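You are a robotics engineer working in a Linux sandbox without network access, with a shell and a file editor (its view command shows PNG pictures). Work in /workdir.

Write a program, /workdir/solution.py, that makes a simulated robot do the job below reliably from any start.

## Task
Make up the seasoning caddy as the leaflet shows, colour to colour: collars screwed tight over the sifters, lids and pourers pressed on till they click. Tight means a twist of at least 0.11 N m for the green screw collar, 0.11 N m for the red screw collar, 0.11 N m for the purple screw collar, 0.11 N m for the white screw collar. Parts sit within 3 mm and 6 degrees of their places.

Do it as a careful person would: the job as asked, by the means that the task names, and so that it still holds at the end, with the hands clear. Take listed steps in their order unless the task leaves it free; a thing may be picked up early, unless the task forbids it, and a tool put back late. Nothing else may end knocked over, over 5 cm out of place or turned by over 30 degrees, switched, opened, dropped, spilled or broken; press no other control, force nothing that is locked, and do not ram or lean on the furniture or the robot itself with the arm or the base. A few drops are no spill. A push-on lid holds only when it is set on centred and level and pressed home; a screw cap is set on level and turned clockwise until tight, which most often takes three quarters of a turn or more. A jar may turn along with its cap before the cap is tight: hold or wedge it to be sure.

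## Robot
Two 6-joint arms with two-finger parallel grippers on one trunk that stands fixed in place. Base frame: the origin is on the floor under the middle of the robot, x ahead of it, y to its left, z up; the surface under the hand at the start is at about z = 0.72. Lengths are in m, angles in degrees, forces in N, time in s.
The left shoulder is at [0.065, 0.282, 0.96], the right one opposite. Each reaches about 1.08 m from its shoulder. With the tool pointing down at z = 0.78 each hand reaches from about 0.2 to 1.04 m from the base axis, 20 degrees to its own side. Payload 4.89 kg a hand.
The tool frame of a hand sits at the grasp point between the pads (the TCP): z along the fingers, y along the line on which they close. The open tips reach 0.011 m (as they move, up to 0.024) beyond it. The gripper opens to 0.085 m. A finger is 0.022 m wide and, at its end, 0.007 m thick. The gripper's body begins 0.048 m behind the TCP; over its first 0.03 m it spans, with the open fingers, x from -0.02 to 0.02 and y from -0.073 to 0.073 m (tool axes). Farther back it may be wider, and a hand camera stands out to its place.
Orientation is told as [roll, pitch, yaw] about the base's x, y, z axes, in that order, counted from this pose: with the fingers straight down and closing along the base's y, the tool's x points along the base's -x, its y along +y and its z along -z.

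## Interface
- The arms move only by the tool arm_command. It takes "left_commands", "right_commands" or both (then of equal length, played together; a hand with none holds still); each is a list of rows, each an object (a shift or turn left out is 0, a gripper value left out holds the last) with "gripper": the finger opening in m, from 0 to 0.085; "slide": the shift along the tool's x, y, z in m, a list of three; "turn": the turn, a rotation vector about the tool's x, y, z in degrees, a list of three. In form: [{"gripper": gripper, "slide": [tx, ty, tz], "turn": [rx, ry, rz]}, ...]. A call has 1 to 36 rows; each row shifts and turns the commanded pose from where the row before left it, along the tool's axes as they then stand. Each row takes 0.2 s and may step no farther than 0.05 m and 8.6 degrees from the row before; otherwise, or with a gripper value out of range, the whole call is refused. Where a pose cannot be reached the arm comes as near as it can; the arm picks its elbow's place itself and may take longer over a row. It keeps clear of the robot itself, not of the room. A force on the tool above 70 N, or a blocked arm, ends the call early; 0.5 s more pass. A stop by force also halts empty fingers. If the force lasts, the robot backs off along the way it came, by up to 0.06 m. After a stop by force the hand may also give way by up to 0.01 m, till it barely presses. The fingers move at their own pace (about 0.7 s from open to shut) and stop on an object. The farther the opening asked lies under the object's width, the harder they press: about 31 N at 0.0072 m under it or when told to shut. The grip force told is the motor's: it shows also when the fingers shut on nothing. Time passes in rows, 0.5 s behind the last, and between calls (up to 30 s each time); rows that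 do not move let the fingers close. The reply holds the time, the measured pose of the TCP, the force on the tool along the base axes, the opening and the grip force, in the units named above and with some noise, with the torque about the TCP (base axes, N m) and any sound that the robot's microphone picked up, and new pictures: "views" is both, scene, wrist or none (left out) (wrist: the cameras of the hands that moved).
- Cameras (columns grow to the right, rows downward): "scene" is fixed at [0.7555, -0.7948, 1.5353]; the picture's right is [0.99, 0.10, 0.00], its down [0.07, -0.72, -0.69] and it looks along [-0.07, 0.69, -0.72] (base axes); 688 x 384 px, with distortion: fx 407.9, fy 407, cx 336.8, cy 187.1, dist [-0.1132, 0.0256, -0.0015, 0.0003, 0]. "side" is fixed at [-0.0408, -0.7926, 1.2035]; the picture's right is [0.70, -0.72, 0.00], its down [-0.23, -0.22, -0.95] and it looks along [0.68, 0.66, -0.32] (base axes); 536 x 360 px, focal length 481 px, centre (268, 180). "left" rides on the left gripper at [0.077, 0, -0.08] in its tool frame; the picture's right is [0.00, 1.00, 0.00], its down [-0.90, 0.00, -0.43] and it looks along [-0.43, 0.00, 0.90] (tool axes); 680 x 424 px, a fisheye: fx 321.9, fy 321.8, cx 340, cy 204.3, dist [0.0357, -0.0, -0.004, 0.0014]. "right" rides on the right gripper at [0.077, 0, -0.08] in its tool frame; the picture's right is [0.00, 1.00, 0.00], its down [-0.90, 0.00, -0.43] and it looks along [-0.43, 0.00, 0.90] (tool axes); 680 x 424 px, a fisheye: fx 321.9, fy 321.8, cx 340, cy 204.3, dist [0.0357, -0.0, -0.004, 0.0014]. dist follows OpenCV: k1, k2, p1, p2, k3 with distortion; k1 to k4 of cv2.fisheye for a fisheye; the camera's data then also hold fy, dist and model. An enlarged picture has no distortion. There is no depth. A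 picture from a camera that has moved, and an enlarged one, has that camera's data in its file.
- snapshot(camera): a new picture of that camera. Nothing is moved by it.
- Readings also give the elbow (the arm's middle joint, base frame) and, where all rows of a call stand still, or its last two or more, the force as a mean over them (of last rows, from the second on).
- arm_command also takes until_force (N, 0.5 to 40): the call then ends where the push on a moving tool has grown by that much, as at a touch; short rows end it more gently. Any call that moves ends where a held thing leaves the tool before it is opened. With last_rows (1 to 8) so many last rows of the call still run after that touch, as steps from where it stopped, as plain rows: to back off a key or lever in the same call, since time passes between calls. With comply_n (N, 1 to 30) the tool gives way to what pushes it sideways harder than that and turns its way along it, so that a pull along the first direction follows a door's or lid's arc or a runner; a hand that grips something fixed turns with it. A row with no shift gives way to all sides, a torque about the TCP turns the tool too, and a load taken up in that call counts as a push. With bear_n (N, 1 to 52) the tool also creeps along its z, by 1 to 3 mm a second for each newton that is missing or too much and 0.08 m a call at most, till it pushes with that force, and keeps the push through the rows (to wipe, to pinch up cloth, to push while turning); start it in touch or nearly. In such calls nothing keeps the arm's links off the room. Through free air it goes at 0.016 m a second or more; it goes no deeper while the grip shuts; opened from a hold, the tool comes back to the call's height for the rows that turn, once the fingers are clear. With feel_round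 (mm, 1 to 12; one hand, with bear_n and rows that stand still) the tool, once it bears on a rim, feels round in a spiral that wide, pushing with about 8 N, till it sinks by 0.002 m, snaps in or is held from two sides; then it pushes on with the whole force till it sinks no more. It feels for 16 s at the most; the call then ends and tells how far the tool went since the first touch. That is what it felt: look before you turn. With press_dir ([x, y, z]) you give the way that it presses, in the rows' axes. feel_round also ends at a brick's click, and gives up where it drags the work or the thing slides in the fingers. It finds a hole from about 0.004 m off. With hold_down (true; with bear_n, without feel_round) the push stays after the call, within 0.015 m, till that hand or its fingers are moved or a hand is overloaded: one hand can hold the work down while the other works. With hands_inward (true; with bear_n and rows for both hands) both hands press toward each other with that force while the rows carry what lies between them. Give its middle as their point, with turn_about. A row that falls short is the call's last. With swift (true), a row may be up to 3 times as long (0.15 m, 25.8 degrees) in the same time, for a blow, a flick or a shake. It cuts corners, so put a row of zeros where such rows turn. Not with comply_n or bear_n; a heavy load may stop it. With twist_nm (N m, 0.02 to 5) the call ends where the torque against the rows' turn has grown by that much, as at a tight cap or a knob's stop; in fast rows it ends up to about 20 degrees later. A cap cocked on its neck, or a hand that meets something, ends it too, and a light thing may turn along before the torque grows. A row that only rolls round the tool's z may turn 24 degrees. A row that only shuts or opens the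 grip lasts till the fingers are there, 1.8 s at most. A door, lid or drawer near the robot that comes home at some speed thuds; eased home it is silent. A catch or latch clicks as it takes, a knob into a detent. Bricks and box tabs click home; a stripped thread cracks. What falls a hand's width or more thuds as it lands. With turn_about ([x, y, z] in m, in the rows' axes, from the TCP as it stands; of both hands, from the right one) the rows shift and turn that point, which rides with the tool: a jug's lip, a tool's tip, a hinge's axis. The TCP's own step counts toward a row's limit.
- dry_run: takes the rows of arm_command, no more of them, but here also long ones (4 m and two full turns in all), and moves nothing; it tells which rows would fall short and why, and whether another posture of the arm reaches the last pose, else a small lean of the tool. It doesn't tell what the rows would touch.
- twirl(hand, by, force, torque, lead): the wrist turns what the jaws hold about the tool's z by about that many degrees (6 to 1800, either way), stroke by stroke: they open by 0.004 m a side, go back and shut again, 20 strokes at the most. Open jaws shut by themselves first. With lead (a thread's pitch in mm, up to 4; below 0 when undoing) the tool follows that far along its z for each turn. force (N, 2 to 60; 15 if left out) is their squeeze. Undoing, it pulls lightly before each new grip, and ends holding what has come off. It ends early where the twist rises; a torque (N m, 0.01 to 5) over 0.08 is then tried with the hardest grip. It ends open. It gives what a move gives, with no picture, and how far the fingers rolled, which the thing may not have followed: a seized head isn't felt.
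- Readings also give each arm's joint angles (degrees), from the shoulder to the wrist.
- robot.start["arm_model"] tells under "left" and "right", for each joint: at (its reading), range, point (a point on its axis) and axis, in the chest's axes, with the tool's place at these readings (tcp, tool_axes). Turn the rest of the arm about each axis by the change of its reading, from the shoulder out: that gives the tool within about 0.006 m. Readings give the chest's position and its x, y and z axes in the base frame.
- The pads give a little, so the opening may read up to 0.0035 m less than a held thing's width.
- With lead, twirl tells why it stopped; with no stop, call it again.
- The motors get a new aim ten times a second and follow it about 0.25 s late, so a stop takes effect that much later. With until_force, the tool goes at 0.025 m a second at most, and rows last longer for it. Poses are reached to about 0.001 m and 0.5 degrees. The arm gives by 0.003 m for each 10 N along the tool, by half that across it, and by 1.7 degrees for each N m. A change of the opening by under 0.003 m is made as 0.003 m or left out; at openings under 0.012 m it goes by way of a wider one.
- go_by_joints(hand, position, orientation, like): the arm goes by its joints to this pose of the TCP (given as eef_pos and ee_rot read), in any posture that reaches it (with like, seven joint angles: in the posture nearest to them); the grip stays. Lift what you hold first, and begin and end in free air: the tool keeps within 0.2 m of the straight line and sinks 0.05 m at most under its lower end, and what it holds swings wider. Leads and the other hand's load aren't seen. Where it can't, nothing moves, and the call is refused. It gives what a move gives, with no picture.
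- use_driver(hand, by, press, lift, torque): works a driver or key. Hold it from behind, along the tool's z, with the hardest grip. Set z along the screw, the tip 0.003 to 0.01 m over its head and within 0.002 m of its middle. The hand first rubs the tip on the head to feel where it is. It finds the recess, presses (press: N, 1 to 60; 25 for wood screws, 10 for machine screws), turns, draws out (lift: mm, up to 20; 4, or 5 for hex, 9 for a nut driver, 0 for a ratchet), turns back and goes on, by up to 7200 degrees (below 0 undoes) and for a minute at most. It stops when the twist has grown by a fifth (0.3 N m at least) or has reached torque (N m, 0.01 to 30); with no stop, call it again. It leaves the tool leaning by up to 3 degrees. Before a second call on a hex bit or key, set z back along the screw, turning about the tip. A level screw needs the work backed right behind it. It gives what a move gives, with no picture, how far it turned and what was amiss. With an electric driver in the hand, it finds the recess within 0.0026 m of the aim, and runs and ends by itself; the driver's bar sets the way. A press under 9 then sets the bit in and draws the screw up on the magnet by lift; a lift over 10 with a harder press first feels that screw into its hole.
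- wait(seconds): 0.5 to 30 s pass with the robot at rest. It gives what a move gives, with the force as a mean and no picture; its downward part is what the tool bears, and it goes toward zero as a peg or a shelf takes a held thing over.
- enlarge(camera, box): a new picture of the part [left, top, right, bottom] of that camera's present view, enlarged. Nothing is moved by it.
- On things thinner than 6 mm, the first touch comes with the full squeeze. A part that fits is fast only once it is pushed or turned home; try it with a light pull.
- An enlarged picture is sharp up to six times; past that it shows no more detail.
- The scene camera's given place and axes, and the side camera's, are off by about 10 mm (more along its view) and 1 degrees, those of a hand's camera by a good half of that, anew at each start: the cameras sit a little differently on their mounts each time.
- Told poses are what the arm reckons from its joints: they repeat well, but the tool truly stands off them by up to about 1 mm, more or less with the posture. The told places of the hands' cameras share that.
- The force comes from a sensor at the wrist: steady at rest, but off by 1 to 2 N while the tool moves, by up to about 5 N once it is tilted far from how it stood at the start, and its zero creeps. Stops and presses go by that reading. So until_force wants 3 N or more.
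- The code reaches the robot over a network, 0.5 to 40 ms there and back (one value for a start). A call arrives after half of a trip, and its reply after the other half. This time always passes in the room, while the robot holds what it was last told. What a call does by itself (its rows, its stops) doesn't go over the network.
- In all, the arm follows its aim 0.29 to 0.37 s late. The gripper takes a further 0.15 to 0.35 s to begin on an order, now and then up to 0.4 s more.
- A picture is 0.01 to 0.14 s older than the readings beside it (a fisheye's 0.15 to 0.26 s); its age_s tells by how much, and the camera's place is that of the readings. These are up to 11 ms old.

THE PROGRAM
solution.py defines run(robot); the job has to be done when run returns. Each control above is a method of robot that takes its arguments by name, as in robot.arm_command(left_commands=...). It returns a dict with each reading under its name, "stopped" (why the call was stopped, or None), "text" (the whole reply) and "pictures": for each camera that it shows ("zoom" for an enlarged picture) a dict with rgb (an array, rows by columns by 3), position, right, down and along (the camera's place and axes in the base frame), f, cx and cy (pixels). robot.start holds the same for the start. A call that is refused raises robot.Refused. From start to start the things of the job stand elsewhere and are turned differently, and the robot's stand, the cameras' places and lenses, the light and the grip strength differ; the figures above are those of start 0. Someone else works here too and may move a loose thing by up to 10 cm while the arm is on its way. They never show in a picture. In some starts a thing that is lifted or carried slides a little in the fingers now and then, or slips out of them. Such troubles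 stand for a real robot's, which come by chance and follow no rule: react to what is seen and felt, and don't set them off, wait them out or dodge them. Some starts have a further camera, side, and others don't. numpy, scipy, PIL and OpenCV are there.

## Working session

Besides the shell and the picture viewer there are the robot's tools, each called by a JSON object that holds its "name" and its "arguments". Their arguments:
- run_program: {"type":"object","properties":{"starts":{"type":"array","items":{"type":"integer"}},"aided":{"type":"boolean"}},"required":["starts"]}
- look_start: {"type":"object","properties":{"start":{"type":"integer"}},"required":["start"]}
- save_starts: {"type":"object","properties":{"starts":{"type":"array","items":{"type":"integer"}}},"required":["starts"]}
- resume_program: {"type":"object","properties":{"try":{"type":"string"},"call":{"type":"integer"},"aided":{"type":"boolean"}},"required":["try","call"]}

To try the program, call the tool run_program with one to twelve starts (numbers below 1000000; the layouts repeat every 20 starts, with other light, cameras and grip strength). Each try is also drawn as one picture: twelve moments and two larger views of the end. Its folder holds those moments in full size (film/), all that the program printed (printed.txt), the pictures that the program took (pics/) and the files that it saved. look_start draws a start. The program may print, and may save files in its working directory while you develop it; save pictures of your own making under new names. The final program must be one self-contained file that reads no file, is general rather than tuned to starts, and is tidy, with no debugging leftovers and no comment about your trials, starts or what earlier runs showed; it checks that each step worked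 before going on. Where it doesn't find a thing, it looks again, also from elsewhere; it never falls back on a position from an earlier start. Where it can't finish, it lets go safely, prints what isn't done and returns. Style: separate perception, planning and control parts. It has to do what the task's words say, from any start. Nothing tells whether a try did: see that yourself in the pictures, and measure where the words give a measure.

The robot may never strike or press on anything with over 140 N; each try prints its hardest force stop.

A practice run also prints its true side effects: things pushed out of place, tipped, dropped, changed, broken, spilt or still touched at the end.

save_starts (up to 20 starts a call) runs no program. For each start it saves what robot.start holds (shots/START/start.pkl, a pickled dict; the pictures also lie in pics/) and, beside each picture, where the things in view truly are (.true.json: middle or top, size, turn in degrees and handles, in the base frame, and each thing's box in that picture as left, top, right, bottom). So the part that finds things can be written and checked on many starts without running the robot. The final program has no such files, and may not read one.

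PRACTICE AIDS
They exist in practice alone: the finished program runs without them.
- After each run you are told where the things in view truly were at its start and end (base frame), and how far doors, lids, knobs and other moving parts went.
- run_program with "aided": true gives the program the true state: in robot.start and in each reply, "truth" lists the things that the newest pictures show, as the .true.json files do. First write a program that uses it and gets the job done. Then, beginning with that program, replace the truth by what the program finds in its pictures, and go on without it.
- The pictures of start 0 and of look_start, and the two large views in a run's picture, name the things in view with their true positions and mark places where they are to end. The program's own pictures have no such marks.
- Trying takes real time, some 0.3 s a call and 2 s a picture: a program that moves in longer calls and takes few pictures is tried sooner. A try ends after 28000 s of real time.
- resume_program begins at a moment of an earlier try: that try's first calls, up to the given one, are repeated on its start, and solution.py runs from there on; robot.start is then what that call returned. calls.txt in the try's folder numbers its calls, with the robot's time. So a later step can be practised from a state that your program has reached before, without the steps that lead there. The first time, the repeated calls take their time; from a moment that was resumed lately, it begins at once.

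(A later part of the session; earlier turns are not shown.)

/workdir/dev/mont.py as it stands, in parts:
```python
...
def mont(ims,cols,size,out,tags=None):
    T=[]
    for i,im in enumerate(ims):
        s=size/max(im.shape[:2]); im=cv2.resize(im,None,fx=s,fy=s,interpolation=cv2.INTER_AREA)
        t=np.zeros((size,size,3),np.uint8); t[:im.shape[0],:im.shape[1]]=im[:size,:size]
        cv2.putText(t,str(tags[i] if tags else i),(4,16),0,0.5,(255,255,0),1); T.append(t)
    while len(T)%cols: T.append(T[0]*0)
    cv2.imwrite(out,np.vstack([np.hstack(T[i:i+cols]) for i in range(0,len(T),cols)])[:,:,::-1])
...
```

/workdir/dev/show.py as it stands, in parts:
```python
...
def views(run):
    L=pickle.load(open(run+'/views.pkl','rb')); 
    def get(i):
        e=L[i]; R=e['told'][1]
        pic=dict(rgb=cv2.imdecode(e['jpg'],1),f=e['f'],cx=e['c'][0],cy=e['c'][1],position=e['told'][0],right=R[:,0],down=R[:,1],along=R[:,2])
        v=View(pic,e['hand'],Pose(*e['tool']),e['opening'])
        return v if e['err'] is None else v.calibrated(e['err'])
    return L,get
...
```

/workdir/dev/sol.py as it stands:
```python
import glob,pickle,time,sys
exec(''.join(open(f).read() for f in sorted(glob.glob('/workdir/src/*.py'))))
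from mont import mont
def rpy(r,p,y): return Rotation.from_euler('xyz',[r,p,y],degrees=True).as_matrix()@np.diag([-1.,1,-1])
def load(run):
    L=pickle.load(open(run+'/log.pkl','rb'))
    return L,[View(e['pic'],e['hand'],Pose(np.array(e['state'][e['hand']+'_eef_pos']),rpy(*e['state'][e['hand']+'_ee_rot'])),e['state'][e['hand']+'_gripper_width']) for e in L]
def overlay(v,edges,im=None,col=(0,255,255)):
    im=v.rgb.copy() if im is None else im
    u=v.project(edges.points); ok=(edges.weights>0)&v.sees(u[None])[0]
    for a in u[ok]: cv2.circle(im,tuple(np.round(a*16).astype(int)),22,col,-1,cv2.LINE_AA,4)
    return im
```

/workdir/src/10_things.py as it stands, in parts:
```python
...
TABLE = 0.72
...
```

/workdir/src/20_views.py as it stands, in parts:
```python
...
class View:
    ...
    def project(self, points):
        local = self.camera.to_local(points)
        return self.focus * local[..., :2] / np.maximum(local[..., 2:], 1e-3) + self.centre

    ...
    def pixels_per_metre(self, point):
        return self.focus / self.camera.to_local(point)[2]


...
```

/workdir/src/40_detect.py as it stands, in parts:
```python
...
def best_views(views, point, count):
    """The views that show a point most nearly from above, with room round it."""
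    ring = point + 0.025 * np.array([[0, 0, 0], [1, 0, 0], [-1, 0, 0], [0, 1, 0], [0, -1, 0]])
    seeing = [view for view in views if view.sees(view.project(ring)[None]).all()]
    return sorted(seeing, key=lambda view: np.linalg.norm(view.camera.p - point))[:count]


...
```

```bash
cd /workdir; cat src/65_cell.py src/70_look.py src/75_handle.py
```

```text
# ======================================================================================================================
# Control: both arms in the scene
# ======================================================================================================================

SURVEY_HEIGHT = TABLE + 0.36
PARKING = {"right": (0.42, -0.60), "left": (0.38, 0.64)}


class Cell:
    """The two arms and the scene that they share. One arm works at a time while the other waits at its side."""

    def __init__(self, robot):
        readings = dict(robot.start)
        self.arms = [Arm(robot, hand, readings) for hand in PARKING]
        self.scene = None
        self.twist = 0.0  # the turn of the wrist to prefer, so that a new attempt comes from another side

    @property
    def worker(self):
        """The arm that assembles; the other one only brings parts within its reach."""
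        return self.arms[0]

    def park(self, arm):
        spot = hand_pose((*PARKING[arm.hand], SURVEY_HEIGHT), 0)
        if pose_gap(arm.pose, spot)[0] > 0.01:
            self.follow(arm, spot)

    def make_way_for(self, arm):
        for other in self.arms:
            if other is not arm:
                self.park(other)

    def follow(self, arm, target):
        if self.scene is None:
            arm.rise(target.p[2])
            arm.move(target)
            return
        path = plan_path(self.scene, arm.chain, arm.pose, target, arm.body())
        if path is None:
            raise Setback(f"no clear way for the {arm.hand} arm")
        for pose in path:
            arm.move(pose, pace=0.7 if arm.held else 1.0)

    def travel(self, arm, target):
        self.make_way_for(arm)
        self.follow(arm, target)

    def choose(self, arm, poses, body, ignored):
        """The best of the tool poses that the arm has room and reach for, or None."""
        for pose in roomiest(self.scene, arm.chain, poses, body, ignored, self.twist)[:8]:
            self.make_way_for(arm)
            path = plan_path(self.scene, arm.chain, arm.pose, pose, body)
            if path and arm.can_follow(path):
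                return pose
        return None


# ======================================================================================================================
# The job: looking
# ======================================================================================================================

SURVEY_ROWS = (0.42, 0.59, 0.76)
SURVEY_COLUMNS = {"right": (-0.5, -0.3, -0.1), "left": (0.28, 0.09)}
SURVEY_SHIFTS = ((0.03, 0.08), (-0.04, -0.07))


def tour(cell, arm, shift):
    """Pictures of this arm's side of the table from high up."""
    views = []
    for index, y in enumerate(SURVEY_COLUMNS[arm.hand]):
        for x in SURVEY_ROWS[::(-1) ** index]:
            spot = hand_pose((x + shift[0], y + shift[1], SURVEY_HEIGHT), 0)
            if cell.scene is None or cell.scene.room_for(arm.chain, [spot], arm.body()) > 0.02:
                cell.travel(arm, spot)
                views.append(arm.look_below())
    return views


def caddy_views(cell, arm, caddy, swing):
    """Pictures of the whole caddy with the hand turned either way, and with it shifted to either side."""
    cell.make_way_for(arm)
    views = []
    for twist, aside in ((-swing, 0), (0, -0.11), (0, 0.11), (swing, 0)):
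        yaw = arm.chain.bearing(caddy.p) + twist
        outward = caddy.p + turn("z", yaw) @ (-0.04, aside, 0) - arm.chain.base
        outward *= min(1.0, 0.78 / np.hypot(*outward[:2]))
        arm.move(hand_pose((*(arm.chain.base + outward)[:2], TABLE + 0.31), yaw))
        views.append(arm.look(caddy_edges().placed(caddy).points))
    return views


def calibrate_from_afar(cell, arm, caddy):
    """Learns how the arm's camera sits on its mount. Returns the views used and the caddy's pose as they show it."""
    for swing in np.radians((85, 70, 100)):
        views = caddy_views(cell, arm, caddy, swing)
        error, fitted, quality = exact_mount(views, *rough_mount(views, caddy))
        if quality > 0.7:
            arm.mount_error = error
            return views, fitted
        caddy = search_caddy(views[-2:])[0]
    raise Stuck(f"the {arm.hand} camera does not show the caddy clearly")


def calibrate_from_near(cell, far_views):
    """Refines the mount of the worker's camera with views of the empty caddy from as near as it will see the parts."""
    arm, scene = cell.worker, cell.scene
    for least in (0.85, 0.75, 0.65):
        views = []
        for yaw in arm.chain.bearing(scene.caddy.p) + np.radians((150, 75, 0, -75, -150)):
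            spot = hand_pose(scene.caddy.p + UP * 0.1, yaw)
            if scene.room_for(arm.chain, [spot], arm.body()) > 0.015:
                cell.travel(arm, spot)
                views.append(arm.look(caddy_edges().placed(scene.caddy).points))
        error, caddy, quality = exact_mount(far_views + views, arm.mount_error, scene.caddy)
        if quality > least:
            arm.mount_error, scene.caddy = error, caddy
            return
        find_caddy(cell)
        far_views, scene.caddy = calibrate_from_afar(cell, arm, scene.caddy)


def first_survey(cell):
    """Finds the caddy, calibrates both cameras on it, and finds the leaflet and the parts."""
    views = [view for arm in cell.arms[::-1] for view in tour(cell, arm, (0, 0))]
    caddy, _ = search_caddy(views)
    cell.arms.sort(key=lambda arm: np.linalg.norm(arm.chain.base - caddy.p))
    far_views, caddy = calibrate_from_afar(cell, cell.worker, caddy)
    calibrate_from_afar(cell, cell.arms[1], caddy)
    errors = {arm.hand: arm.mount_error for arm in cell.arms}
    views = [view.calibrated(errors[view.hand]) for view in views]
    leaflet, quality = find_leaflet(views, caddy)
    if quality < 0.3:
        raise Stuck("the leaflet, which the arms have to keep clear of, is not to be seen")
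    cell.scene = Scene(caddy, leaflet)
    cell.scene.take_in(detect(views, WORK_AREA, STEPS, cell.scene.ruled_out))
    cell.scene.mark_spots(*bare_table(views, WORK_AREA))
    calibrate_from_near(cell, far_views)


def survey_again(cell, shift):
    views = [view for arm in cell.arms[::-1] for view in tour(cell, arm, shift)]
    cell.scene.take_in(detect(views, WORK_AREA, STEPS, cell.scene.ruled_out))


def views_round(cell, point):
    """Pictures of the table round a point from a few places above it."""
    arm = min(cell.arms, key=lambda arm: max(np.hypot(*(point - arm.chain.base)[:2]), 0.75))
    body = arm.body()
    views = []
    for angle in np.radians((0, 120, 240)):
        eye = point[:2] + 0.07 * turn("z", angle)[:2, 0]
        yaw = arm.chain.bearing(eye)
        outward = turn("z", yaw)[:2, 0]
        wanted = np.hypot(*(eye - arm.chain.base[:2])) + CAMERA_IN_TOOL.p[0]
        for reach in np.clip(wanted, 0.42, 0.82) - np.arange(0, 0.25, 0.04):
            spot = hand_pose((*(arm.chain.base[:2] + reach * outward), TABLE + 0.27), yaw)
            if cell.scene.room_for(arm.chain, [spot], body) > 0.02:
                cell.travel(arm, spot)
                views.append(arm.look_below().without(arm.load()))
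                break
    return views


def look_round(cell, point):
    """Takes anew what lies near a point."""
    views = views_round(cell, point)
    if views:
        cell.scene.take_in(detect(views, around(point, 0.17), STEPS, cell.scene.ruled_out))


def find(cell, kind, colour):
    """The loose part for this place; the whole table is looked over again if none is known."""
    for shift in SURVEY_SHIFTS:
        if cell.scene.likeliest(kind, colour) is None:
            survey_again(cell, shift)
    thing = cell.scene.likeliest(kind, colour)
    if thing is None:
        raise Stuck(f"no {kind} for the {colour} place is to be seen")
    return thing


def find_caddy(cell):
    """Looks for the caddy in the neighbourhood of where it was."""
    scene = cell.scene
    views = views_round(cell, scene.caddy.p)
    rough, _ = match_caddy(views, around(scene.caddy.p, 0.3), scene.caddy.yaw + np.radians(np.arange(-60, 61, 4)), 0.004)
    rough, _ = match_caddy(views, around(rough.p, 0.19), rough.yaw + np.radians(np.arange(-4, 5)), 0.002)
    hiding = [Thing(kind, colour, rough @ pose) for (kind, colour), pose in scene.seated.items()]
    caddy, quality = fit_caddy([view.without(hiding) for view in views], rough)
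    if quality > 0.6:
        scene.caddy = caddy


def track_caddy(scene, arm):
    """Takes the caddy's pose anew from where the hand is."""
    view = arm.look(caddy_edges().placed(scene.caddy).points)
    hiding = [scene.seated_thing(*key) for key in scene.seated] + scene.loose + arm.load()
    caddy, quality = fit_caddy([view.without(hiding)], scene.caddy)
    if quality < 0.6:
        raise CaddyMoved("the caddy is not where it was")
    scene.caddy = caddy


def confirm(arm, thing):
    """Takes a loose part's pose anew from where the hand is."""
    view = arm.look(thing.outline())
    fitted = fit_on_table(thing, [view], (0.003, 0.002, 0.0015, 0.001, 0.0007, 0.0005), ring_of_starts(0.004))
    if fitted.score < least_fit(thing) or not looks_like(fitted, view):
        raise Missing(thing)
    thing.pose = fitted.pose


def seen_in_hand(arm):
    """Takes anew how the held part sits in the fingers. Returns whether the picture shows that."""
    part = arm.held
    if not arm.gripping():
        raise Setback(f"the {part} is not in the fingers")
    pose, quality = fit_in_hand(part, arm.look(arm.pose.to_world(part.outline())))
    if quality > least_fit(part):
        part.pose = pose
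    return quality > least_fit(part)


def check_hold(arm):
    if not seen_in_hand(arm):
        raise BadHold(f"the {arm.held} has shifted in the fingers")


def measure_seated(scene, arm, kind, colour):
    """Takes anew where in the caddy a seated part stands, by its top. Returns whether it is seen there."""
    thing = scene.seated_thing(kind, colour)
    top = POURER_CAP if kind == "pourer" else thing.shape.height
    view = arm.look(thing.pose.to_world(contour_edges(False, top, thing.shape.radius).points)).without(arm.load())
    fitted = fit_seated(thing, view, above=-1 if kind in ("lid", "pourer") else top - 0.007)
    if fitted.score > least_fit(thing):
        scene.seated[kind, colour] = scene.caddy.inverse() @ fitted.pose
    return fitted.score > least_fit(thing)


def jar_skew(scene, arm, colour):
    """How far a seated jar is turned from square in its pocket, by its label; None if that is not seen."""
    jar = scene.seated_thing("jar", colour)
    hiding = [scene.seated_thing(*key) for key in scene.seated if key != ("jar", colour) and key[1] == colour]
    fitted = fit_seated(jar, arm.look(jar.outline()).without(hiding), above=CADDY_HEIGHT - POCKET_FLOOR)
    return wrap(fitted.pose.yaw - scene.caddy.yaw, np.pi / 2) if fitted.score > 0.4 else None


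# ======================================================================================================================
# The job: picking up and putting down
# ======================================================================================================================

def take(cell, arm, thing, grasp):
    """Looks at the part from close by, lowers the open fingers round it, grips it and lifts it a little."""
    grip = grasp.inverse() @ thing.pose
    width = grip_width(thing)
    above = UP * (thing.outline()[:, 2].max() + 0.055 - grasp.p[2])
    arm.set_opening(width + 2 * FINGER_GAP)
    cell.travel(arm, grasp.shifted(above))
    confirm(arm, thing)
    grasp = thing.pose @ grip.inverse()
    arm.move(grasp.shifted(above - UP * 0.02))
    if arm.feel_toward(grasp, 5):
        raise Missing(thing)
    confirm(arm, thing)
    arm.move(thing.pose @ grip.inverse())
    arm.set_opening(width - 0.009)
    if not width - 0.0055 < arm.opening < width + 0.002:
        arm.set_opening(width + 2 * FINGER_GAP)
        raise Missing(thing)
    grip = arm.pose.inverse() @ thing.pose
    arm.held = thing.at(grip.shifted((0, -grip.p[1], 0)))
    cell.scene.loose.remove(thing)
    arm.rise(arm.pose.p[2] + 0.015)
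    check_hold(arm)


def let_go(arm):
    """Opens the fingers just clear of the part and draws them up over it."""
    part, = arm.load()
    arm.set_opening(grip_width(part) + 2 * FINGER_GAP)
    arm.held = None
    arm.rise(part.outline()[:, 2].max() + 0.055)
    return part


def put_down(cell, arm, attitude):
    """Sets the held part on a free spot of the table in this attitude, turned so that the worker can go on with it."""
    scene, part, worker = cell.scene, arm.held, cell.worker

    def handy(thing):
        return not thing.lying or roomiest(scene, worker.chain, lying_grasps(thing, STANDING_UP), open_hand(thing), [])

    for spot in free_spots(scene, {arm.chain, worker.chain}):
        rests = [part.resting(spot, turn("z", angle) @ attitude) for angle in np.radians(np.arange(0, 360, 20))]
        tool = cell.choose(arm, [rest.pose @ part.pose.inverse() for rest in rests if handy(rest)], open_hand(part), [])
        if tool:
            break
    else:
        raise Setback(f"no room to put the {part} down")
    rest = tool @ part.pose
    cell.travel(arm, tool.shifted(UP * 0.04))
    if seen_in_hand(arm):
        tool = rest @ part.pose.inverse()
    arm.move(tool.shifted(UP * 0.02))
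    arm.feel_toward(tool.shifted(-UP * 0.004), 4, row=0.003)
    if not arm.gripping() or arm.pose.p[2] > tool.p[2] + 0.015:
        raise Setback(f"the {part} did not come down on the table")
    scene.take_in([part.resting(let_go(arm).middle[:2], rest.R)])


def bring(cell, thing):
    """Moves a part a step nearer to standing where the worker can take it from straight above."""
    for (grasps, attitude), arm in itertools.product(ways_to_bring(thing), cell.arms):
        grasp = cell.choose(arm, grasps, open_hand(thing), [thing])
        if grasp:
            take(cell, arm, thing, grasp)
            put_down(cell, arm, attitude)
            return
    raise Missing(thing)


def pick_up(cell, kind, colour):
    """Ends with the part for this place held upright in the worker's hand."""
    for _ in range(4):
        thing = find(cell, kind, colour)
        grasps = [] if thing.lying else upright_grasps(thing, 0)
        grasp = cell.choose(cell.worker, grasps, open_hand(thing), [thing])
        if grasp:
            take(cell, cell.worker, thing, grasp)
            return
        bring(cell, thing)
    raise Setback(f"the {thing} cannot be brought within reach")
```

```bash
cd /workdir; cat src/80_seat.py src/90_job.py dev/hook.py dev/st.py dev/t8.py dev/tr.sh
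```

```text
# ======================================================================================================================
# The job: putting the parts in their places
# ======================================================================================================================

TIGHTENING_TORQUE = 0.25  # N m; a good margin over the twist that counts as tight
TWIRL_OPENING = 0.07
PRESSING_FORCE = 35
CLICK = re.compile("snap|click")
PRESSING_OPENINGS = {"collar": 0.029, "lid": 0.016, "pourer": 0.014}  # puts the fingertips on the part's flat top


def screwing_hand():
    """Points over the room that the hand sweeps as it screws."""
    points = hand_points(TWIRL_OPENING)
    return np.concatenate([points @ turn("z", angle).T for angle in np.radians((-90, -45, 0, 45, 90))])


def line_up(cell, colour):
    """Brings the held part level and exactly over its place, just short of touching. Returns the pose to end in."""
    arm, scene = cell.worker, cell.scene
    part = arm.held
    goal = scene.place_of(part.kind, colour)
    options = [goal.nudged((0, 0, 0, 0, 0, angle)) @ part.pose.inverse() for angle in fitting_turns(part)]
    tool = cell.choose(arm, options, screwing_hand() if part.kind == "collar" else open_hand(part), [colour])
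    if tool is None:
        raise BadHold(f"no room to set the {part} in its place")
    turned = goal.inverse() @ tool @ part.pose
    rim = TABLE + CADDY_HEIGHT
    if part.kind in BASE_OF:
        rim = scene.seated_thing(BASE_OF[part.kind], colour).outline()[:, 2].max()

    def tool_at(foot):
        end = scene.place_of(part.kind, colour) @ turned
        return end.shifted(UP * (foot - end.p[2])) @ part.pose.inverse()

    cell.travel(arm, tool_at(max(rim + 0.09, CARRY_HEIGHT + 0.01)))
    track_caddy(scene, arm)
    arm.move(tool_at(rim + 0.055))
    check_hold(arm)
    if part.kind in BASE_OF and not measure_seated(scene, arm, BASE_OF[part.kind], colour):
        raise Setback(f"the place for the {part} is not seen clearly")
    arm.move(tool_at(rim + 0.007), pace=0.5)
    check_hold(arm)
    arm.move(tool_at(rim + 0.004))
    return tool_at(scene.place_of(part.kind, colour).p[2])


def set_on(cell, colour, force, highest):
    """Lowers the held part onto its place until it touches, which has to be at most this high over its seat."""
    arm = cell.worker
    end = line_up(cell, colour)
    touched = arm.feel_toward(end.shifted(-UP * 0.004), force, row=0.002)
    if not (touched and arm.gripping() and arm.pose.p[2] - end.p[2] < highest):
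        raise Setback(f"the {arm.held} did not go into its place")


def note_seated(cell, colour):
    """Notes the held part as seated where it is now."""
    scene = cell.scene
    part, = cell.worker.load()
    seat = Pose.flat(*part.pose.p[:2], scene.place_of(part.kind, colour).p[2], part.pose.yaw)
    scene.seated[part.kind, colour] = scene.caddy.inverse() @ seat


def over_seated(cell, kind, colour, body, twist):
    """A tool pose with which to come down on the middle of a seated part's top."""
    thing = cell.scene.seated_thing(kind, colour)
    top = thing.pose.p + UP * ((POURER_CAP if kind == "pourer" else thing.shape.height) + fingertip(0.02))
    poses = [hand_pose(top, yaw) for yaw in np.radians(np.arange(0, 360, 20))]
    ranked = roomiest(cell.scene, cell.worker.chain, poses, body, [colour], twist)
    if not ranked:
        raise Setback(f"no room over the {thing}")
    return ranked[0]


def check_seated(cell, kind, colour):
    """Makes sure by eye that a part is in its place, from other sides too if the first look does not show it."""
    arm, scene = cell.worker, cell.scene
    if measure_seated(scene, arm, kind, colour):
        return
    for twist in np.radians((80, -80, 0)):
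        cell.travel(arm, over_seated(cell, kind, colour, arm.body(), twist).shifted(UP * 0.09))
        track_caddy(scene, arm)
        if measure_seated(scene, arm, kind, colour):
            return
    thing = scene.seated_thing(kind, colour)
    del scene.seated[kind, colour]
    raise Missing(thing)


def press_top(cell, kind, colour, force):
    """Presses on a seated part with the fingertips. Returns how far its top stands above where it should."""
    arm = cell.worker
    opening = PRESSING_OPENINGS[kind]
    tool = over_seated(cell, kind, colour, hand_points(opening), arm.pose.yaw - arm.chain.bearing(arm.pose.p))
    tool = tool.shifted(UP * (fingertip(opening) - fingertip(0.02)))
    arm.set_opening(opening)
    arm.move(tool.shifted(UP * (arm.pose.p[2] - tool.p[2])))
    arm.move(tool.shifted(UP * 0.014))
    arm.feel_toward(tool.shifted(-UP * 0.004), 4, row=0.002)
    if force > 4:
        arm.feel_toward(tool.shifted(-UP * 0.022), force, row=0.001)
    proud = arm.pose.p[2] - tool.p[2]
    arm.rise(tool.p[2] + 0.05)
    return proud


def seat_loosely(cell, colour):
    """Stands a jar or cruet in its pocket, or lays a sifter in its jar's mouth."""
    kind = cell.worker.held.kind
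    set_on(cell, colour, *((4, 0.002) if kind == "sifter" else (6, 0.004)))
    note_seated(cell, colour)
    let_go(cell.worker)
    check_seated(cell, kind, colour)


def press_on(cell, colour):
    """Presses a lid or pourer on until it clicks: first in the grip, then harder with the fingertips."""
    arm = cell.worker
    part = arm.held
    arm.heard = ""
    set_on(cell, colour, 4, 0.0035 if part.kind == "lid" else 0.008)
    note_seated(cell, colour)
    arm.feel_toward(arm.aim.shifted(-UP * 0.013), 15, row=0.001)
    let_go(arm)
    check_seated(cell, part.kind, colour)
    if not CLICK.search(arm.heard):
        proud = press_top(cell, part.kind, colour, PRESSING_FORCE)
        if not CLICK.search(arm.heard) and proud > 0.0005:
            take_off(cell, part.kind, colour)
            raise Setback(f"the {part} did not click")


def round_seated(cell, kind, colour, raised=0.0):
    """Brings the open fingers down round a seated part, upright and with room to screw. Returns that part."""
    arm = cell.worker
    thing = cell.scene.seated_thing(kind, colour)
    thing.pose = thing.pose.shifted(UP * raised)
    body = screwing_hand() if kind == "collar" else open_hand(thing)
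    twist = arm.pose.yaw - arm.chain.bearing(arm.pose.p)
    grasps = roomiest(cell.scene, arm.chain, upright_grasps(thing, 0), body, [colour], twist)
    if not grasps:
        raise Setback(f"no room for the fingers round the {thing}")
    arm.set_opening(grip_width(thing) + 2 * FINGER_GAP)
    arm.move(grasps[0].shifted(UP * (arm.pose.p[2] - grasps[0].p[2])))
    if arm.feel_toward(grasps[0], 5):
        raise Setback(f"the fingers do not go round the {thing}")
    return thing


def take_off(cell, kind, colour, raised=0.0):
    """Takes a part that sits badly off its base again."""
    arm = cell.worker
    thing = round_seated(cell, kind, colour, raised)
    if kind == "collar":
        arm.twirl(-1080, TIGHTENING_TORQUE * 4)
    arm.set_opening(grip_width(thing) - 0.009)
    del cell.scene.seated[kind, colour]
    arm.held = thing.at(upright_grasps(thing, 0)[0].inverse() @ thing.pose)


def square_up(cell, colour):
    """Turns a jar back by its collar where tightening has left it askew in its pocket."""
    arm = cell.worker
    for _ in range(3):
        skew = jar_skew(cell.scene, arm, colour)
        if skew is None or abs(skew) < np.radians(2):
            return
        collar = round_seated(cell, "collar", colour)
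        arm.set_opening(grip_width(collar) - 0.009)
        arm.move(Pose(arm.aim.p, turn("z", -skew) @ arm.aim.R), pace=0.1)
        arm.held = collar.at(arm.pose.inverse() @ collar.pose)
        let_go(arm)


def screw_on(cell, colour):
    """Sets a collar on its jar's thread and screws it down until the twist is reached and it sits at full depth."""
    arm, scene = cell.worker, cell.scene
    set_on(cell, colour, 4, THREAD_TRAVEL + 0.003)
    note_seated(cell, colour)
    scene.seated["collar", colour].p[:2] = scene.seated["sifter", colour].p[:2]
    arm.set_opening(grip_width(arm.held) + 2 * FINGER_GAP)
    arm.held = None
    proud = THREAD_TRAVEL
    for _ in range(3):
        collar = round_seated(cell, "collar", colour, proud)
        tight = arm.twirl(1260, TIGHTENING_TORQUE)
        arm.rise(collar.outline()[:, 2].max() + 0.055)
        proud = press_top(cell, "collar", colour, 4)
        if tight and proud < 0.0015:
            check_seated(cell, "collar", colour)
            square_up(cell, colour)
            return
    take_off(cell, "collar", colour, proud)
    raise Setback(f"the {colour} collar did not screw down")


SEATING = {"jar": seat_loosely, "sifter": seat_loosely, "collar": screw_on,
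           "lid": press_on, "cruet": seat_loosely, "pourer": press_on}


# ======================================================================================================================
# The job: its steps in order, and what to do when one fails
# ======================================================================================================================

PLACES = [(kind, colour) for kind in STEPS for colour in SHAPES["jar" if kind == "sifter" else kind].colours]
ATTEMPT_TWISTS = np.radians((0, 0, 60, -60, 30, -30, 100, -100))


def back_off(arm):
    arm.rise(min(arm.pose.p[2] + 0.06, TABLE + 0.26))


def lay_aside(cell, arm):
    """Puts the held part down in the attitude that it is nearest to."""
    part, = arm.load()
    heading = np.arctan2(part.pose.R[1, 2], part.pose.R[0, 2])
    put_down(cell, arm, lying_pose(0, 0, heading).R if part.lying else turn("z", part.pose.yaw))


def recover(cell, setback):
    """Gets the hands clear, and what is known of the scene in line with what is there."""
    places = []
    if isinstance(setback, Missing):
        cell.scene.write_off(setback.thing)
        places.append(setback.thing.middle)
    for arm in cell.arms:
        if arm.held and not arm.gripping():
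            places.append(arm.load()[0].middle)
            arm.held = None
        back_off(arm)
    if isinstance(setback, CaddyMoved):
        find_caddy(cell)
    for arm in cell.arms:
        if arm.held and (isinstance(setback, BadHold) or arm is not cell.worker or arm.held.pose.R[2, 2] > -0.97):
            lay_aside(cell, arm)
    for place in places:
        look_round(cell, place)


def fill(cell, kind, colour):
    """Gets one part into its place, in as many attempts as there are sides to come from."""
    setback = None
    for cell.twist in ATTEMPT_TWISTS:
        try:
            if setback:
                recover(cell, setback)
            if cell.worker.held is None:
                pick_up(cell, kind, colour)
            SEATING[kind](cell, colour)
            return
        except Setback as trouble:
            setback = trouble
            print(f"Trying again: {setback}.")
    cell.scene.seated.pop((kind, colour), None)
    raise Stuck(setback)


def withdraw(cell):
    """Puts down whatever is still held and takes both hands out of the way."""
    for arm in cell.arms:
        try:
            back_off(arm)
            if arm.held and arm.gripping():
                lay_aside(cell, arm)
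            arm.held = None
            cell.park(arm)
        except (Setback, arm.robot.Refused) as trouble:
            print(f"The {arm.hand} arm could not withdraw: {trouble}.")


def run(robot):
    cell = Cell(robot)
    try:
        first_survey(cell)
        for kind, colour in PLACES:
            fill(cell, kind, colour)
    except (Stuck, Setback, robot.Refused) as trouble:
        print(f"Giving up: {trouble}.")
    withdraw(cell)
    left = [f"{kind} ({colour})" for kind, colour in PLACES if cell.scene is None or (kind, colour) not in cell.scene.seated]
    print("Not done: " + ", ".join(left) + "." if left else "The caddy is made up.")


# ---- dev hook
import pickle, time, sys, traceback, os
LOG = []
np.set_printoptions(suppress=True, linewidth=200)
def mm(v): return (np.asarray(v) * 1000).round(1).tolist()
def deg(R): return Rotation.from_matrix(R).as_rotvec(degrees=True).round(1).tolist()
_OUT = open('trace.txt', 'w')
def tr(*a): print(*a, file=_OUT, flush=True)
_pic = Arm.picture
def _picture(self, box):
    v = _pic(self, box)
    f = sys._getframe(2)
    LOG.append(dict(tag=f.f_code.co_name, hand=self.hand, jpg=cv2.imencode('.jpg', v.rgb, [1, 96])[1], f=v.focus, c=v.centre,
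                    told=(v.told.p, v.told.R), tool=(v.tool.p, v.tool.R), opening=v.opening, err=self.mount_error, t=self.readings['time_s']))
    return v
Arm.picture = _picture
_call = Arm.call
def _c(self, name, **k):
    r = _call(self, name, **k)
    extra = [t for t in r['text'].split('\n') if not t.startswith(('left_', 'right_', 'chest', 'time_s')) and 'joints allow' not in t]
    opts = {a: b for a, b in k.items() if not a.endswith('_commands')}
    if extra or (opts and list(opts) != ['until_force']):
        tr('   ', r['time_s'], name, opts, mm(self.pose.p), 'F', r[self.hand + '_force'], 'T', r[self.hand + '_ft_torque'], 'w', r[self.hand + '_gripper_width'], [e.replace('the force on the tool changed by as much as was asked','UF').split('; the commanded pose')[0][:400] for e in extra])
    return r
Arm.call = _c
def _wrap(name, show):
    f = globals()[name]
    def g(*a, **k):
        r = f(*a, **k)
        if sys._getframe(1).f_code.co_name not in ('detect',): show(r, *a, **k)
        return r
    globals()[name] = g
def _note(kind, pose): LOG[-1].setdefault('fit', []).append((kind, pose.p, pose.R))
def _s1(r, thing, views, *a): _note(thing.kind, r.pose); tr(' pic', len(LOG) - 1, 'table', thing, mm(r.pose.p), 'd', mm(r.pose.p - thing.pose.p)[:2], deg(r.pose.R @ thing.pose.R.T)[2], 'q', round(r.score, 2))
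def _s2(r, thing, view, *a, **k): _note(thing.kind, r.pose); tr(' pic', len(LOG) - 1, 'top', thing, mm(r.pose.p), 'd', mm(r.pose.p - thing.pose.p)[:2], deg(r.pose.R @ thing.pose.R.T)[2], 'q', round(r.score, 2))
def _s3(r, thing, view): grip = thing.pose; _note(thing.kind, view.tool @ r[0]); tr(' pic', len(LOG) - 1, 'hand', thing, mm(r[0].p), 'd', mm(r[0].p - grip.p), deg(r[0].R @ grip.R.T), 'q', round(r[1], 2), 'w', view.opening)
def _s4(r, views, guess): _note('caddy', r[0]); tr(' pic', len(LOG) - 1, 'caddy', mm(r[0].p)[:2], 'd', mm(r[0].p - guess.p)[:2], deg(r[0].R @ guess.R.T)[2], 'q', round(r[1], 2))
def _s5(r, *a): tr('calibrate', mm(r[0][:3]), np.degrees(r[0][3:]).round(2), mm(r[1].p), round(np.degrees(r[1].yaw), 2), 'q', round(r[2], 2))
_wrap('fit_on_table', _s1); _wrap('fit_seated', _s2); _wrap('fit_in_hand', _s3); _wrap('fit_caddy', _s4); _wrap('exact_mount', _s5); _wrap('find_leaflet', lambda r, *a: tr('leaflet', mm(r[0].p), round(np.degrees(r[0].yaw), 1), 'q', round(r[1], 2)))
def dump(): pickle.dump(LOG, open('views.pkl', 'wb'))
def truth(job, word=''):
    r = job.worker.robot.snapshot(camera='scene')
    for t in r.get('truth', []):
        if word in t['name']: tr('  TRUE', t['name'], mm(t['centre']), t['yaw'], t['tilt'], mm(t['foot_top_z']))
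def save_state(job, name):
    """For resume_program: prints the number of calls by the time."""
    S = dict(arms=[{k: v for k, v in a.__dict__.items() if k not in ('robot', 'readings')} for a in job.arms],
             job={k: v for k, v in job.__dict__.items() if k not in ('arms', 'worker')}, worker=job.worker.hand)
    def plain(o):
        if isinstance(o, (Pose, Thing, Scene, Kinematics, Plan)): return ('@', type(o).__name__, plain(o.__dict__))
        if isinstance(o, dict): return {k: plain(v) for k, v in o.items()}
        if isinstance(o, list): return [plain(v) for v in o]
        if isinstance(o, tuple): return tuple(plain(v) for v in o)
        return o
    pickle.dump(plain(S), open(name + '.pkl', 'wb')); tr('STATE', name, job.worker.readings['time_s'])
def load_state(robot, path):
    def back(o):
        if isinstance(o, tuple) and len(o) == 3 and isinstance(o[0], str) and o[0] == '@':
            x = object.__new__(globals()[o[1]]); x.__dict__.update(back(o[2])); return x
        if isinstance(o, dict): return {k: back(v) for k, v in o.items()}
        if isinstance(o, list): return [back(v) for v in o]
        if isinstance(o, tuple): return tuple(back(v) for v in o)
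        return o
    S = back(pickle.load(open(path, 'rb'))); job = object.__new__(Cell); job.__dict__.update(S['job']); job.arms = []
    readings = dict(robot.wait(seconds=0.5))
    for d in S['arms']:
        a = object.__new__(Arm); a.__dict__.update(d); a.robot = robot; a.readings = readings; a.aim = a.pose; a.heard = ''; job.arms.append(a)
    job.arms.sort(key=lambda a: a.hand != S['worker'])
    return job
def _step(name):
    f = globals()[name]
    def g(cell, *a, **k):
        tr('#', cell.worker.readings['time_s'], name, *[x.hand if isinstance(x, Arm) else (mm(x.p), round(np.degrees(x.yaw)), 'lean', round(np.degrees(np.arcsin(x.R[2, 0])))) if isinstance(x, Pose) else mm(x) if isinstance(x, np.ndarray) and x.ndim == 1 else '' if isinstance(x, np.ndarray) else x for x in a])
        r = f(cell, *a, **k)
        if name in ('first_survey', 'survey_again', 'look_round'): tr('  loose', len(cell.scene.loose), [f"{t}{'(l)' * int(t.lying)} {t.middle[0]:.3f} {t.middle[1]:.3f} {t.score:.2f}" for t in cell.scene.loose])
        if name == 'press_top': tr('  proud', mm(r))
        if name == 'fill' and a[1] in ('green', 'yellow') or name == 'first_survey': save_state(cell, 's_' + (a[0] if a else 'survey'))
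        return r
    globals()[name] = g
for _n in ('fill', 'take', 'put_down', 'recover', 'look_round', 'survey_again', 'first_survey', 'find_caddy', 'press_top', 'take_off', 'square_up', 'withdraw'): _step(_n)
_run = run
def run(robot):
    try: _run(robot)
    except Exception: traceback.print_exc()
    dump()
def go_on(robot, path):
    try:
        cell = load_state(robot, '/workdir/runs/' + path)
        for k, c in PLACES:
            if (k, c) not in cell.scene.seated: fill(cell, k, c)
        withdraw(cell)
    except Exception: traceback.print_exc()
    dump()
_recover = recover
def recover(cell, setback):
    n = len(LOG); pic = cell.worker.robot.enlarge(camera='scene', box=[150, 40, 560, 384])['pictures']['zoom']['rgb']
    cv2.imwrite(f'rec_{n}.jpg', pic[..., ::-1]); dump()
    return _recover(cell, setback)
from show import *
np.set_printoptions(suppress=True,linewidth=220)
def state(path):
    G=globals()
    def back(o):
        if isinstance(o, tuple) and len(o) == 3 and isinstance(o[0], str) and o[0] == '@':
            x = object.__new__(G[o[1]]); x.__dict__.update(back(o[2])); return x
        if isinstance(o, dict): return {k: back(v) for k, v in o.items()}
        if isinstance(o, list): return [back(v) for v in o]
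        if isinstance(o, tuple): return tuple(back(v) for v in o)
        return o
    S=back(pickle.load(open(path,'rb'))); return S['job']['scene'],{a['hand']:a['chain'] for a in S['arms']}
def mm(v): return (np.asarray(v)*1000).round(1).tolist()
def leaflet_box(P):
    w=LEAFLET_HALF_WIDTH; t=np.array([np.tan(LEAFLET_LEAN),0,1])*LEAFLET_HEIGHT
    return Edges.joined([line_edges((0,-w,0),(0,w,0),60)]+[line_edges((0,s*w,0),t+(0,s*w,0),40) for s in (-1,1)]+[line_edges(t+(0,-w,0),t+(0,w,0),60)]+[line_edges((0,s*w,0),(LEAFLET_DEPTH,s*w,0),20) for s in (-1,1)]+[line_edges((LEAFLET_DEPTH,-.5,0),(LEAFLET_DEPTH,.5,0),60)]).placed(P)

def mounts(run):
    S=pickle.load(open(run+'/s_survey.pkl','rb')); return {a['hand']:a['mount_error'] for a in S['arms']}
def survey_views(run):
    L,get=views(run); err=mounts(run)
    return [get(i).calibrated(err[e['hand']]) for i,e in enumerate(L[:15])]
# t8.py RUN x y kind: why is a thing not detected
from t7 import *
ims=[]
for spec in sys.argv[1:]:
    run,x,y,kind=spec.split(','); V,c=survey('runs/'+run); p=np.array([float(x),float(y),TABLE+.01])
    G=[g for g in propose(V,around(p,.08),[kind]) if np.hypot(*(g.middle-p)[:2])<.02]
    S=best_views(V,p,5); print(spec,len(S),[round(float(v.pixels_per_metre(p))) for v in S])
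    t=None
    for g in sorted(G,key=lambda g:g.score):
        t=fit_on_table(g,S); print('  ',round(float(g.score),2),mm(g.middle),g.lying,'fit',round(t.score,2),mm(t.middle),identify(t,S),np.round(paint_of(t,S)[0],2),round(sieve_signature(t,S),3),[round(fit_on_table(t,[v]).score,2) for v in S])
    for v in (S+S+S+S+S)[:5]:
        u=v.project(p).astype(int); im=v.rgb if t is None else overlay(v,part_edges(t.kind,t.pose,v)) if v is S[-1] else v.rgb
        ims.append(cv2.getRectSubPix(im,(130,130),tuple(map(float,u))))
mont(ims,10,190,'v/a.png',None)
#!/bin/bash
# tr.sh RUN... : short digest of runs
for r in "$@"; do echo "== $r $(tail -1 $r/calls.txt | cut -d' ' -f1-2)"; grep -E "^calibrate|^leaflet" $r/trace.txt | awk '{printf "%s ", $NF}'; grep -m1 -oP "^  loose \d+" $r/trace.txt; grep -E "^# .* (recover|survey_again|find_caddy|take_off)" $r/trace.txt | cut -c1-140
echo "relays $(grep -c '^# .* put_down' $r/trace.txt) snaps $(grep -c 'heard: snap' $r/trace.txt) proud $(grep '^  proud' $r/trace.txt | awk '{printf "%s ", $2}') other sounds: $(grep -oP "heard: [^']*" $r/trace.txt | grep -v 'heard: snap$' | sort | uniq -c | tr '\n' ';')"; done
```

```bash
cd /workdir; cat dev/show.py dev/t7.py; ls runs/023_start20 runs/023_start23; for s in 20 23 24 27 30; do echo "== $s"; grep -B6 -A3 -E "^# .* recover" runs/023_start$s/trace.txt | cut -c1-260 | head -24; done
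```

```text
# show.py RUN idx cols size [raw]: pictures of a run with the fitted edges
from sol import *
def views(run):
    L=pickle.load(open(run+'/views.pkl','rb')); 
    def get(i):
        e=L[i]; R=e['told'][1]
        pic=dict(rgb=cv2.imdecode(e['jpg'],1),f=e['f'],cx=e['c'][0],cy=e['c'][1],position=e['told'][0],right=R[:,0],down=R[:,1],along=R[:,2])
        v=View(pic,e['hand'],Pose(*e['tool']),e['opening'])
        return v if e['err'] is None else v.calibrated(e['err'])
    return L,get
if __name__=='__main__':
    L,get=views(sys.argv[1])
    idx=eval('list(range(len(L)))['+sys.argv[2]+']') if ':' in sys.argv[2] else [int(a) for a in sys.argv[2].split(',')]
    ims=[]; idx=[i for i in idx if i<len(L)]
    for i in idx:
        v=get(i); im=v.rgb.copy()
        if len(sys.argv)<6:
            for kind,p,R in L[i].get('fit',[]):
                im=overlay(v,caddy_edges().placed(Pose(p,R)) if kind=='caddy' else part_edges(kind,Pose(p,R),v),im)
        ims.append(im)
    mont(ims,int(sys.argv[3]),int(sys.argv[4]),'v/a.png',[f"{i} {L[i]['tag']}" for i in idx])
# t7.py RUN...: detection on the first survey
from st import *
import sol
def survey(run):
    if '005' in run:
        L,V=load(run); E,p,R=pickle.load(open(run+'/cal.pkl','rb'))
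        return [v.calibrated(E[v.hand]) for v,e in zip(V,L) if e['tag']=='survey'],Pose(p,R)
    V=survey_views(run)
    return V,fit_caddy(V,search_caddy(V)[0])[0]
if __name__=='__main__':
  for run in sys.argv[1:]:
    V,c=survey(run); t=time.time(); sc=Scene(c,find_leaflet(V,c)[0]); D=detect(V,WORK_AREA,STEPS,sc.ruled_out)
    want=['sifter']*4+[f'{c} {k}' for k in SHAPES if k!='sifter' for c in SHAPES[k].colours]; extra=[]; low=[]
    for d in D:
        if str(d) in want: want.remove(str(d)); low.append((str(d),round(float(d.score),2)))
        else: extra.append((str(d),round(float(d.score),2),d.middle[:2].round(3).tolist()))
    sc.take_in(D); sc.mark_spots(*bare_table(V,WORK_AREA))
    print(run[5:],'missing',want,'extra',extra,'low',low[-2:],'spots',len(sc.spots),round(time.time()-t,1))
runs/023_start20:
calls.txt
film
film.png
pics
printed.txt
rec_169.jpg
s_collar.pkl
s_jar.pkl
s_sifter.pkl
s_survey.pkl
solution.py
trace.txt
views.pkl

runs/023_start23:
calls.txt
film
film.png
pics
printed.txt
rec_59.jpg
s_jar.pkl
s_survey.pkl
solution.py
trace.txt
views.pkl
== 20
# 1176.9 fill lid green
# 1176.9 take right green lid ([480.4, 202.9, 745.1], 60, 'lean', 0)
 pic 166 table green lid [481.4, 202.7, 720.0] d [1.0, -0.2] 0.0 q 0.88
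 pic 167 table green lid [480.8, 203.6, 720.0] d [-0.6, 0.9] 0.0 q 0.93
 pic 168 hand green lid [-0.3, 0.0, 25.2] d [-0.2, 0.0, 0.0] [0.0, 0.0, 0.0] q 0.94 w 0.0428
    1195.7 arm_command {} [536.9, 71.6, 921.4] F [-0.4, -0.3, 0.2] T [0.03, -0.05, -0.01] w 0.0319 ['heard: thud', 'stopped in row 7 (right hand): the held thing left the tool']
# 1195.7 recover the right arm was stopped: stopped in row 7 (right hand): the held thing left the tool; the commanded pose is now the measured one
# 1197.3 look_round [537.0, 72.0, 901.7]
  loose 4 ['brown pourer(l) 0.629 -0.275 1.06', 'yellow cruet 0.651 -0.412 1.01', 'yellow pourer(l) 0.747 0.088 0.98', 'brown cruet 0.880 -0.443 0.89']
# 1208.1 survey_again (0.03, 0.08)
== 23
# 294.0 fill sifter white
# 294.0 take right sifter ([452.7, -114.5, 749.4], 45, 'lean', 0)
 pic 56 table sifter [453.5, -114.1, 720.0] d [0.8, 0.4] 0.0 q 0.97
 pic 57 table sifter [454.0, -114.1, 720.0] d [0.5, 0.0] 0.0 q 0.92
 pic 58 hand sifter [-0.4, 0.0, 29.2] d [-0.3, 0.0, 0.0] [0.0, 0.0, 0.0] q 0.88 w 0.0372
    310.8 arm_command {} [453.9, -114.1, 888.9] F [0.3, 0.4, -0.2] T [-0.07, 0.04, -0.01] w 0.0292 ['stopped in row 6 (right hand): the held thing left the tool']
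# 310.8 recover the right arm was stopped: stopped in row 6 (right hand): the held thing left the tool; the commanded pose is now the measured one
# 312.6 look_round [454.1, -113.8, 865.2]
  loose 15 ['purple lid 0.449 -0.011 1.30', 'white collar 0.636 0.089 1.40', 'red lid 0.744 0.102 1.39', 'sifter 0.809 0.179 1.39', 'green lid 0.583 0.160 1.38', 'green collar 0.401 0.211 1.36', 'white lid 0.893 0.192 1.33', 'sifter 0.332 0.099 1.32', 'sifter 
# 332.1 take left sifter ([809.1, 179.0, 749.4], -15, 'lean', 0)
== 24
# 658.2 take left purple collar ([831.2, 187.4, 746.3], -30, 'lean', -15)
 pic 109 table purple collar [836.5, 185.9, 720.0] d [1.8, 0.5] 0.0 q 0.81
 pic 110 table purple collar [837.4, 185.3, 720.0] d [0.9, -0.5] 0.0 q 0.7
 pic 111 hand purple collar [4.1, 0.6, 25.7] d [0.6, 0.6, -1.0] [-0.0, 0.3, 0.0] q 0.83 w 0.0455
# 674.9 put_down left 
    676.5 arm_command {} [833.4, 187.0, 864.3] F [0.1, 0.0, 0.6] T [0.0, 0.13, -0.03] w 0.0373 ['stopped in row 5 (left hand): the held thing left the tool']
# 676.5 recover the left arm was stopped: stopped in row 5 (left hand): the held thing left the tool; the commanded pose is now the measured one
# 678.1 look_round [836.3, 186.1, 849.4]
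  loose 11 ['purple collar 0.839 0.187 1.06', 'white lid 0.678 0.244 1.00', 'purple lid 0.365 -0.044 1.52', 'green lid 0.635 0.158 1.44', 'red lid 0.604 0.234 1.39', 'green collar 0.347 0.166 1.33', 'red collar 0.444 0.195 1.27', 'yellow cruet 0.600 -0.391 1.2
# 689.1 take left purple collar ([835.7, 188.8, 746.3], -30, 'lean', -15)
--
# 1335.8 take right brown pourer ([599.9, -310.5, 751.9], -41, 'lean', 0)
 pic 198 table brown pourer [609.4, -318.2, 734.0] d [0.5, 0.2] -0.7 q 0.82
 pic 199 table brown pourer [609.7, -318.5, 734.0] d [0.3, -0.3] -0.0 q 0.79
 pic 200 hand brown pourer [-12.0, 0.1, 18.2] d [-0.1, 0.1, 0.0] [0.0, -0.0, 0.0] q 0.8 w 0.0284
# 1350.5 put_down right 
    1358.6 arm_command {} [280.2, -34.2, 898.1] F [-0.8, -0.5, 0.4] T [0.07, -0.11, 0.01] w 0.0188 ['heard: thud', 'stopped in row 26 (right hand): the held thing left the tool']
# 1358.6 recover the right arm was stopped: stopped in row 26 (right hand): the held thing left the tool; the commanded pose is now the measured one
# 1360.3 look_round [281.1, -32.7, 879.9]
  loose 2 ['brown pourer(l) 0.274 -0.041 1.15', 'yellow pourer(l) 0.650 -0.035 1.02']
# 1381.0 take left brown pourer ([264.9, -53.6, 751.1], 56, 'lean', -35)
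 pic 204 table brown pourer [279.6, -30.7, 734.0] d [0.3, 1.9] 0.4 q 0.82
 pic 205 table brown pourer [280.8, -29.4, 734.0] d [1.2, 1.2] -0.3 q 0.54
 pic 206 hand brown pourer [-9.2, 0.7, 27.1] d [1.5, 0.7, -2.0] [-0.2, 0.3, -0.2] q 0.87 w 0.0277
== 27
# 344.9 take left sifter ([848.8, 117.0, 749.4], -15, 'lean', 0)
 pic 71 table sifter [850.6, 117.5, 720.0] d [1.8, 0.6] 0.0 q 0.99
 pic 72 table sifter [851.3, 117.3, 720.0] d [0.7, -0.3] 0.0 q 0.99
 pic 73 hand sifter [-0.0, 0.6, 29.5] d [0.3, 0.6, 0.0] [0.0, 0.0, 0.0] q 0.99 w 0.0372
# 362.9 put_down left 
    364.7 arm_command {} [851.2, 117.1, 861.2] F [-0.7, 0.1, 0.0] T [-0.02, -0.11, 0.0] w 0.0291 ['stopped in row 5 (left hand): the held thing left the tool']
# 364.7 recover the left arm was stopped: stopped in row 5 (left hand): the held thing left the tool; the commanded pose is now the measured one
# 366.4 look_round [851.2, 117.5, 837.2]
  loose 14 ['sifter 0.863 0.129 1.75', 'sifter 0.793 0.093 1.74', 'purple lid 0.725 0.114 1.51', 'green lid 0.461 -0.008 1.41', 'red lid 0.396 0.068 1.40', 'yellow cruet 0.755 -0.506 1.33', 'green collar 0.683 -0.085 1.32', 'purple collar 0.379 -0.030 1.28', '
# 385.0 take right sifter ([793.0, 92.9, 749.4], 30, 'lean', 0)
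 pic 77 table sifter [792.9, 94.3, 720.0] d [-0.1, 1.4] 0.0 q 0.97
 pic 78 table sifter [793.1, 94.8, 720.0] d [0.2, 0.5] 0.0 q 0.92
 pic 79 hand sifter [-0.2, -0.1, 29.8] d [-0.3, -0.1, 0.0] [0.0, 0.0, 0.0] q 0.99 w 0.0372
# 402.1 recover no clear way for the right arm
# 404.2 recover no clear way for the right arm
# 406.2 recover no clear way for the right arm
# 408.2 recover no room to set the sifter in its place
    409.9 arm_command {} [791.3, 93.2, 952.9] F [0.0, 0.1, 0.0] T [-0.02, -0.02, 0.0] w 0.0372 ['right hand out of reach, approached as far as the arm can: row 1 (row 1: joint 3 at its end (1 is at the shoulder); short by 0.01 m and 0.0 degrees)']
    410.7 arm_command {} [790.8, 93.0, 959.2] F [-0.5, 0.0, -0.2] T [0.0, -0.09, -0.01] w 0.0372 ['right hand out of reach, approached as far as the arm can: row 1 (row 1: joint 3 at its end (1 is at the shoulder); short by 0.007 m and 0.0 degrees)']
# 410.7 recover the right arm fell short by 21 mm
    411.8 arm_command {} [789.1, 92.0, 969.2] F [-0.2, 0.0, 0.0] T [-0.01, -0.05, -0.02] w 0.0372 ['right hand out of reach, approached as far as the arm can: row 2 (row 2: joint 3 at its end (1 is at the shoulder); short by 0.011 m and 0.0 degrees)']
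    412.6 arm_command {} [788.7, 91.4, 972.8] F [-0.3, 0.0, -0.3] T [-0.01, -0.06, -0.01] w 0.0372 ['right hand out of reach, approached as far as the arm can: row 1 (row 1: joint 3 at its end (1 is at the shoulder); short by 0.008 m and 0.0 degrees)']
# 412.6 recover the right arm fell short by 8 mm
# 413.9 withdraw
== 30
# 396.5 fill sifter white
# 396.5 take right sifter ([245.9, 163.7, 749.4], 75, 'lean', 0)
 pic 72 table sifter [246.8, 164.6, 720.0] d [0.9, 1.0] 0.0 q 0.98
 pic 73 table sifter [247.0, 164.4, 720.0] d [0.2, -0.2] 0.0 q 0.94
 pic 74 hand sifter [-0.2, -0.1, 29.5] d [-0.1, -0.1, 0.0] [0.0, 0.0, 0.0] q 0.94 w 0.0372
    418.2 arm_command {} [522.8, -134.8, 933.7] F [-0.3, 0.0, 0.2] T [-0.03, -0.02, 0.01] w 0.0291 ['stopped in row 18 (right hand): the held thing left the tool']
# 418.2 recover the right arm was stopped: stopped in row 18 (right hand): the held thing left the tool; the commanded pose is now the measured one
# 419.6 look_round [522.8, -134.8, 909.7]
  loose 15 ['red lid 0.371 -0.047 1.51', 'brown cruet 0.669 -0.047 0.97', 'sifter 0.596 0.233 1.66', 'sifter 0.335 0.151 1.64', 'sifter 0.666 0.198 1.62', 'purple lid 0.477 0.098 1.61', 'green lid 0.575 0.126 1.54', 'red collar 0.470 0.253 1.44', 'white lid 0.
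# 431.5 take right sifter ([596.1, 233.3, 749.4], 45, 'lean', 0)
```

```bash
cd /workdir; export PYTHONPATH=$PYTHONPATH:dev; python3 dev/t8.py 023_start20,0.435,0.077,lid 2>&1 | tail -5; cat > dev/crop.py <<'EOF'
# crop.py RUN x y first last [size]: crops of a point in the pictures of a run
from st import *
ims=[];tags=[]
for spec in sys.argv[1:]:
    run,x,y,a,b=spec.split(','); L,get=views('runs/'+run); p=np.array([float(x),float(y),TABLE+.005])
    V=[get(i) for i in range(int(a),min(int(b),len(L)))]
    for v in best_views(V,p,4):
        s=int(v.pixels_per_metre(p)*0.08)
        ims.append(cv2.getRectSubPix(v.rgb,(s,s),tuple(map(float,v.project(p))))); tags.append(f'{run[-2:]} {V.index(v)+int(a)}')
mont(ims,4,300,'v/a.png',tags)
EOF
python3 dev/crop.py 023_start20,0.435,0.077,169,400 023_start23,0.444,-0.059,59,400
```

```text
023_start20,0.435,0.077,lid 5 [1274, 1061, 1324, 1095, 1280]
```

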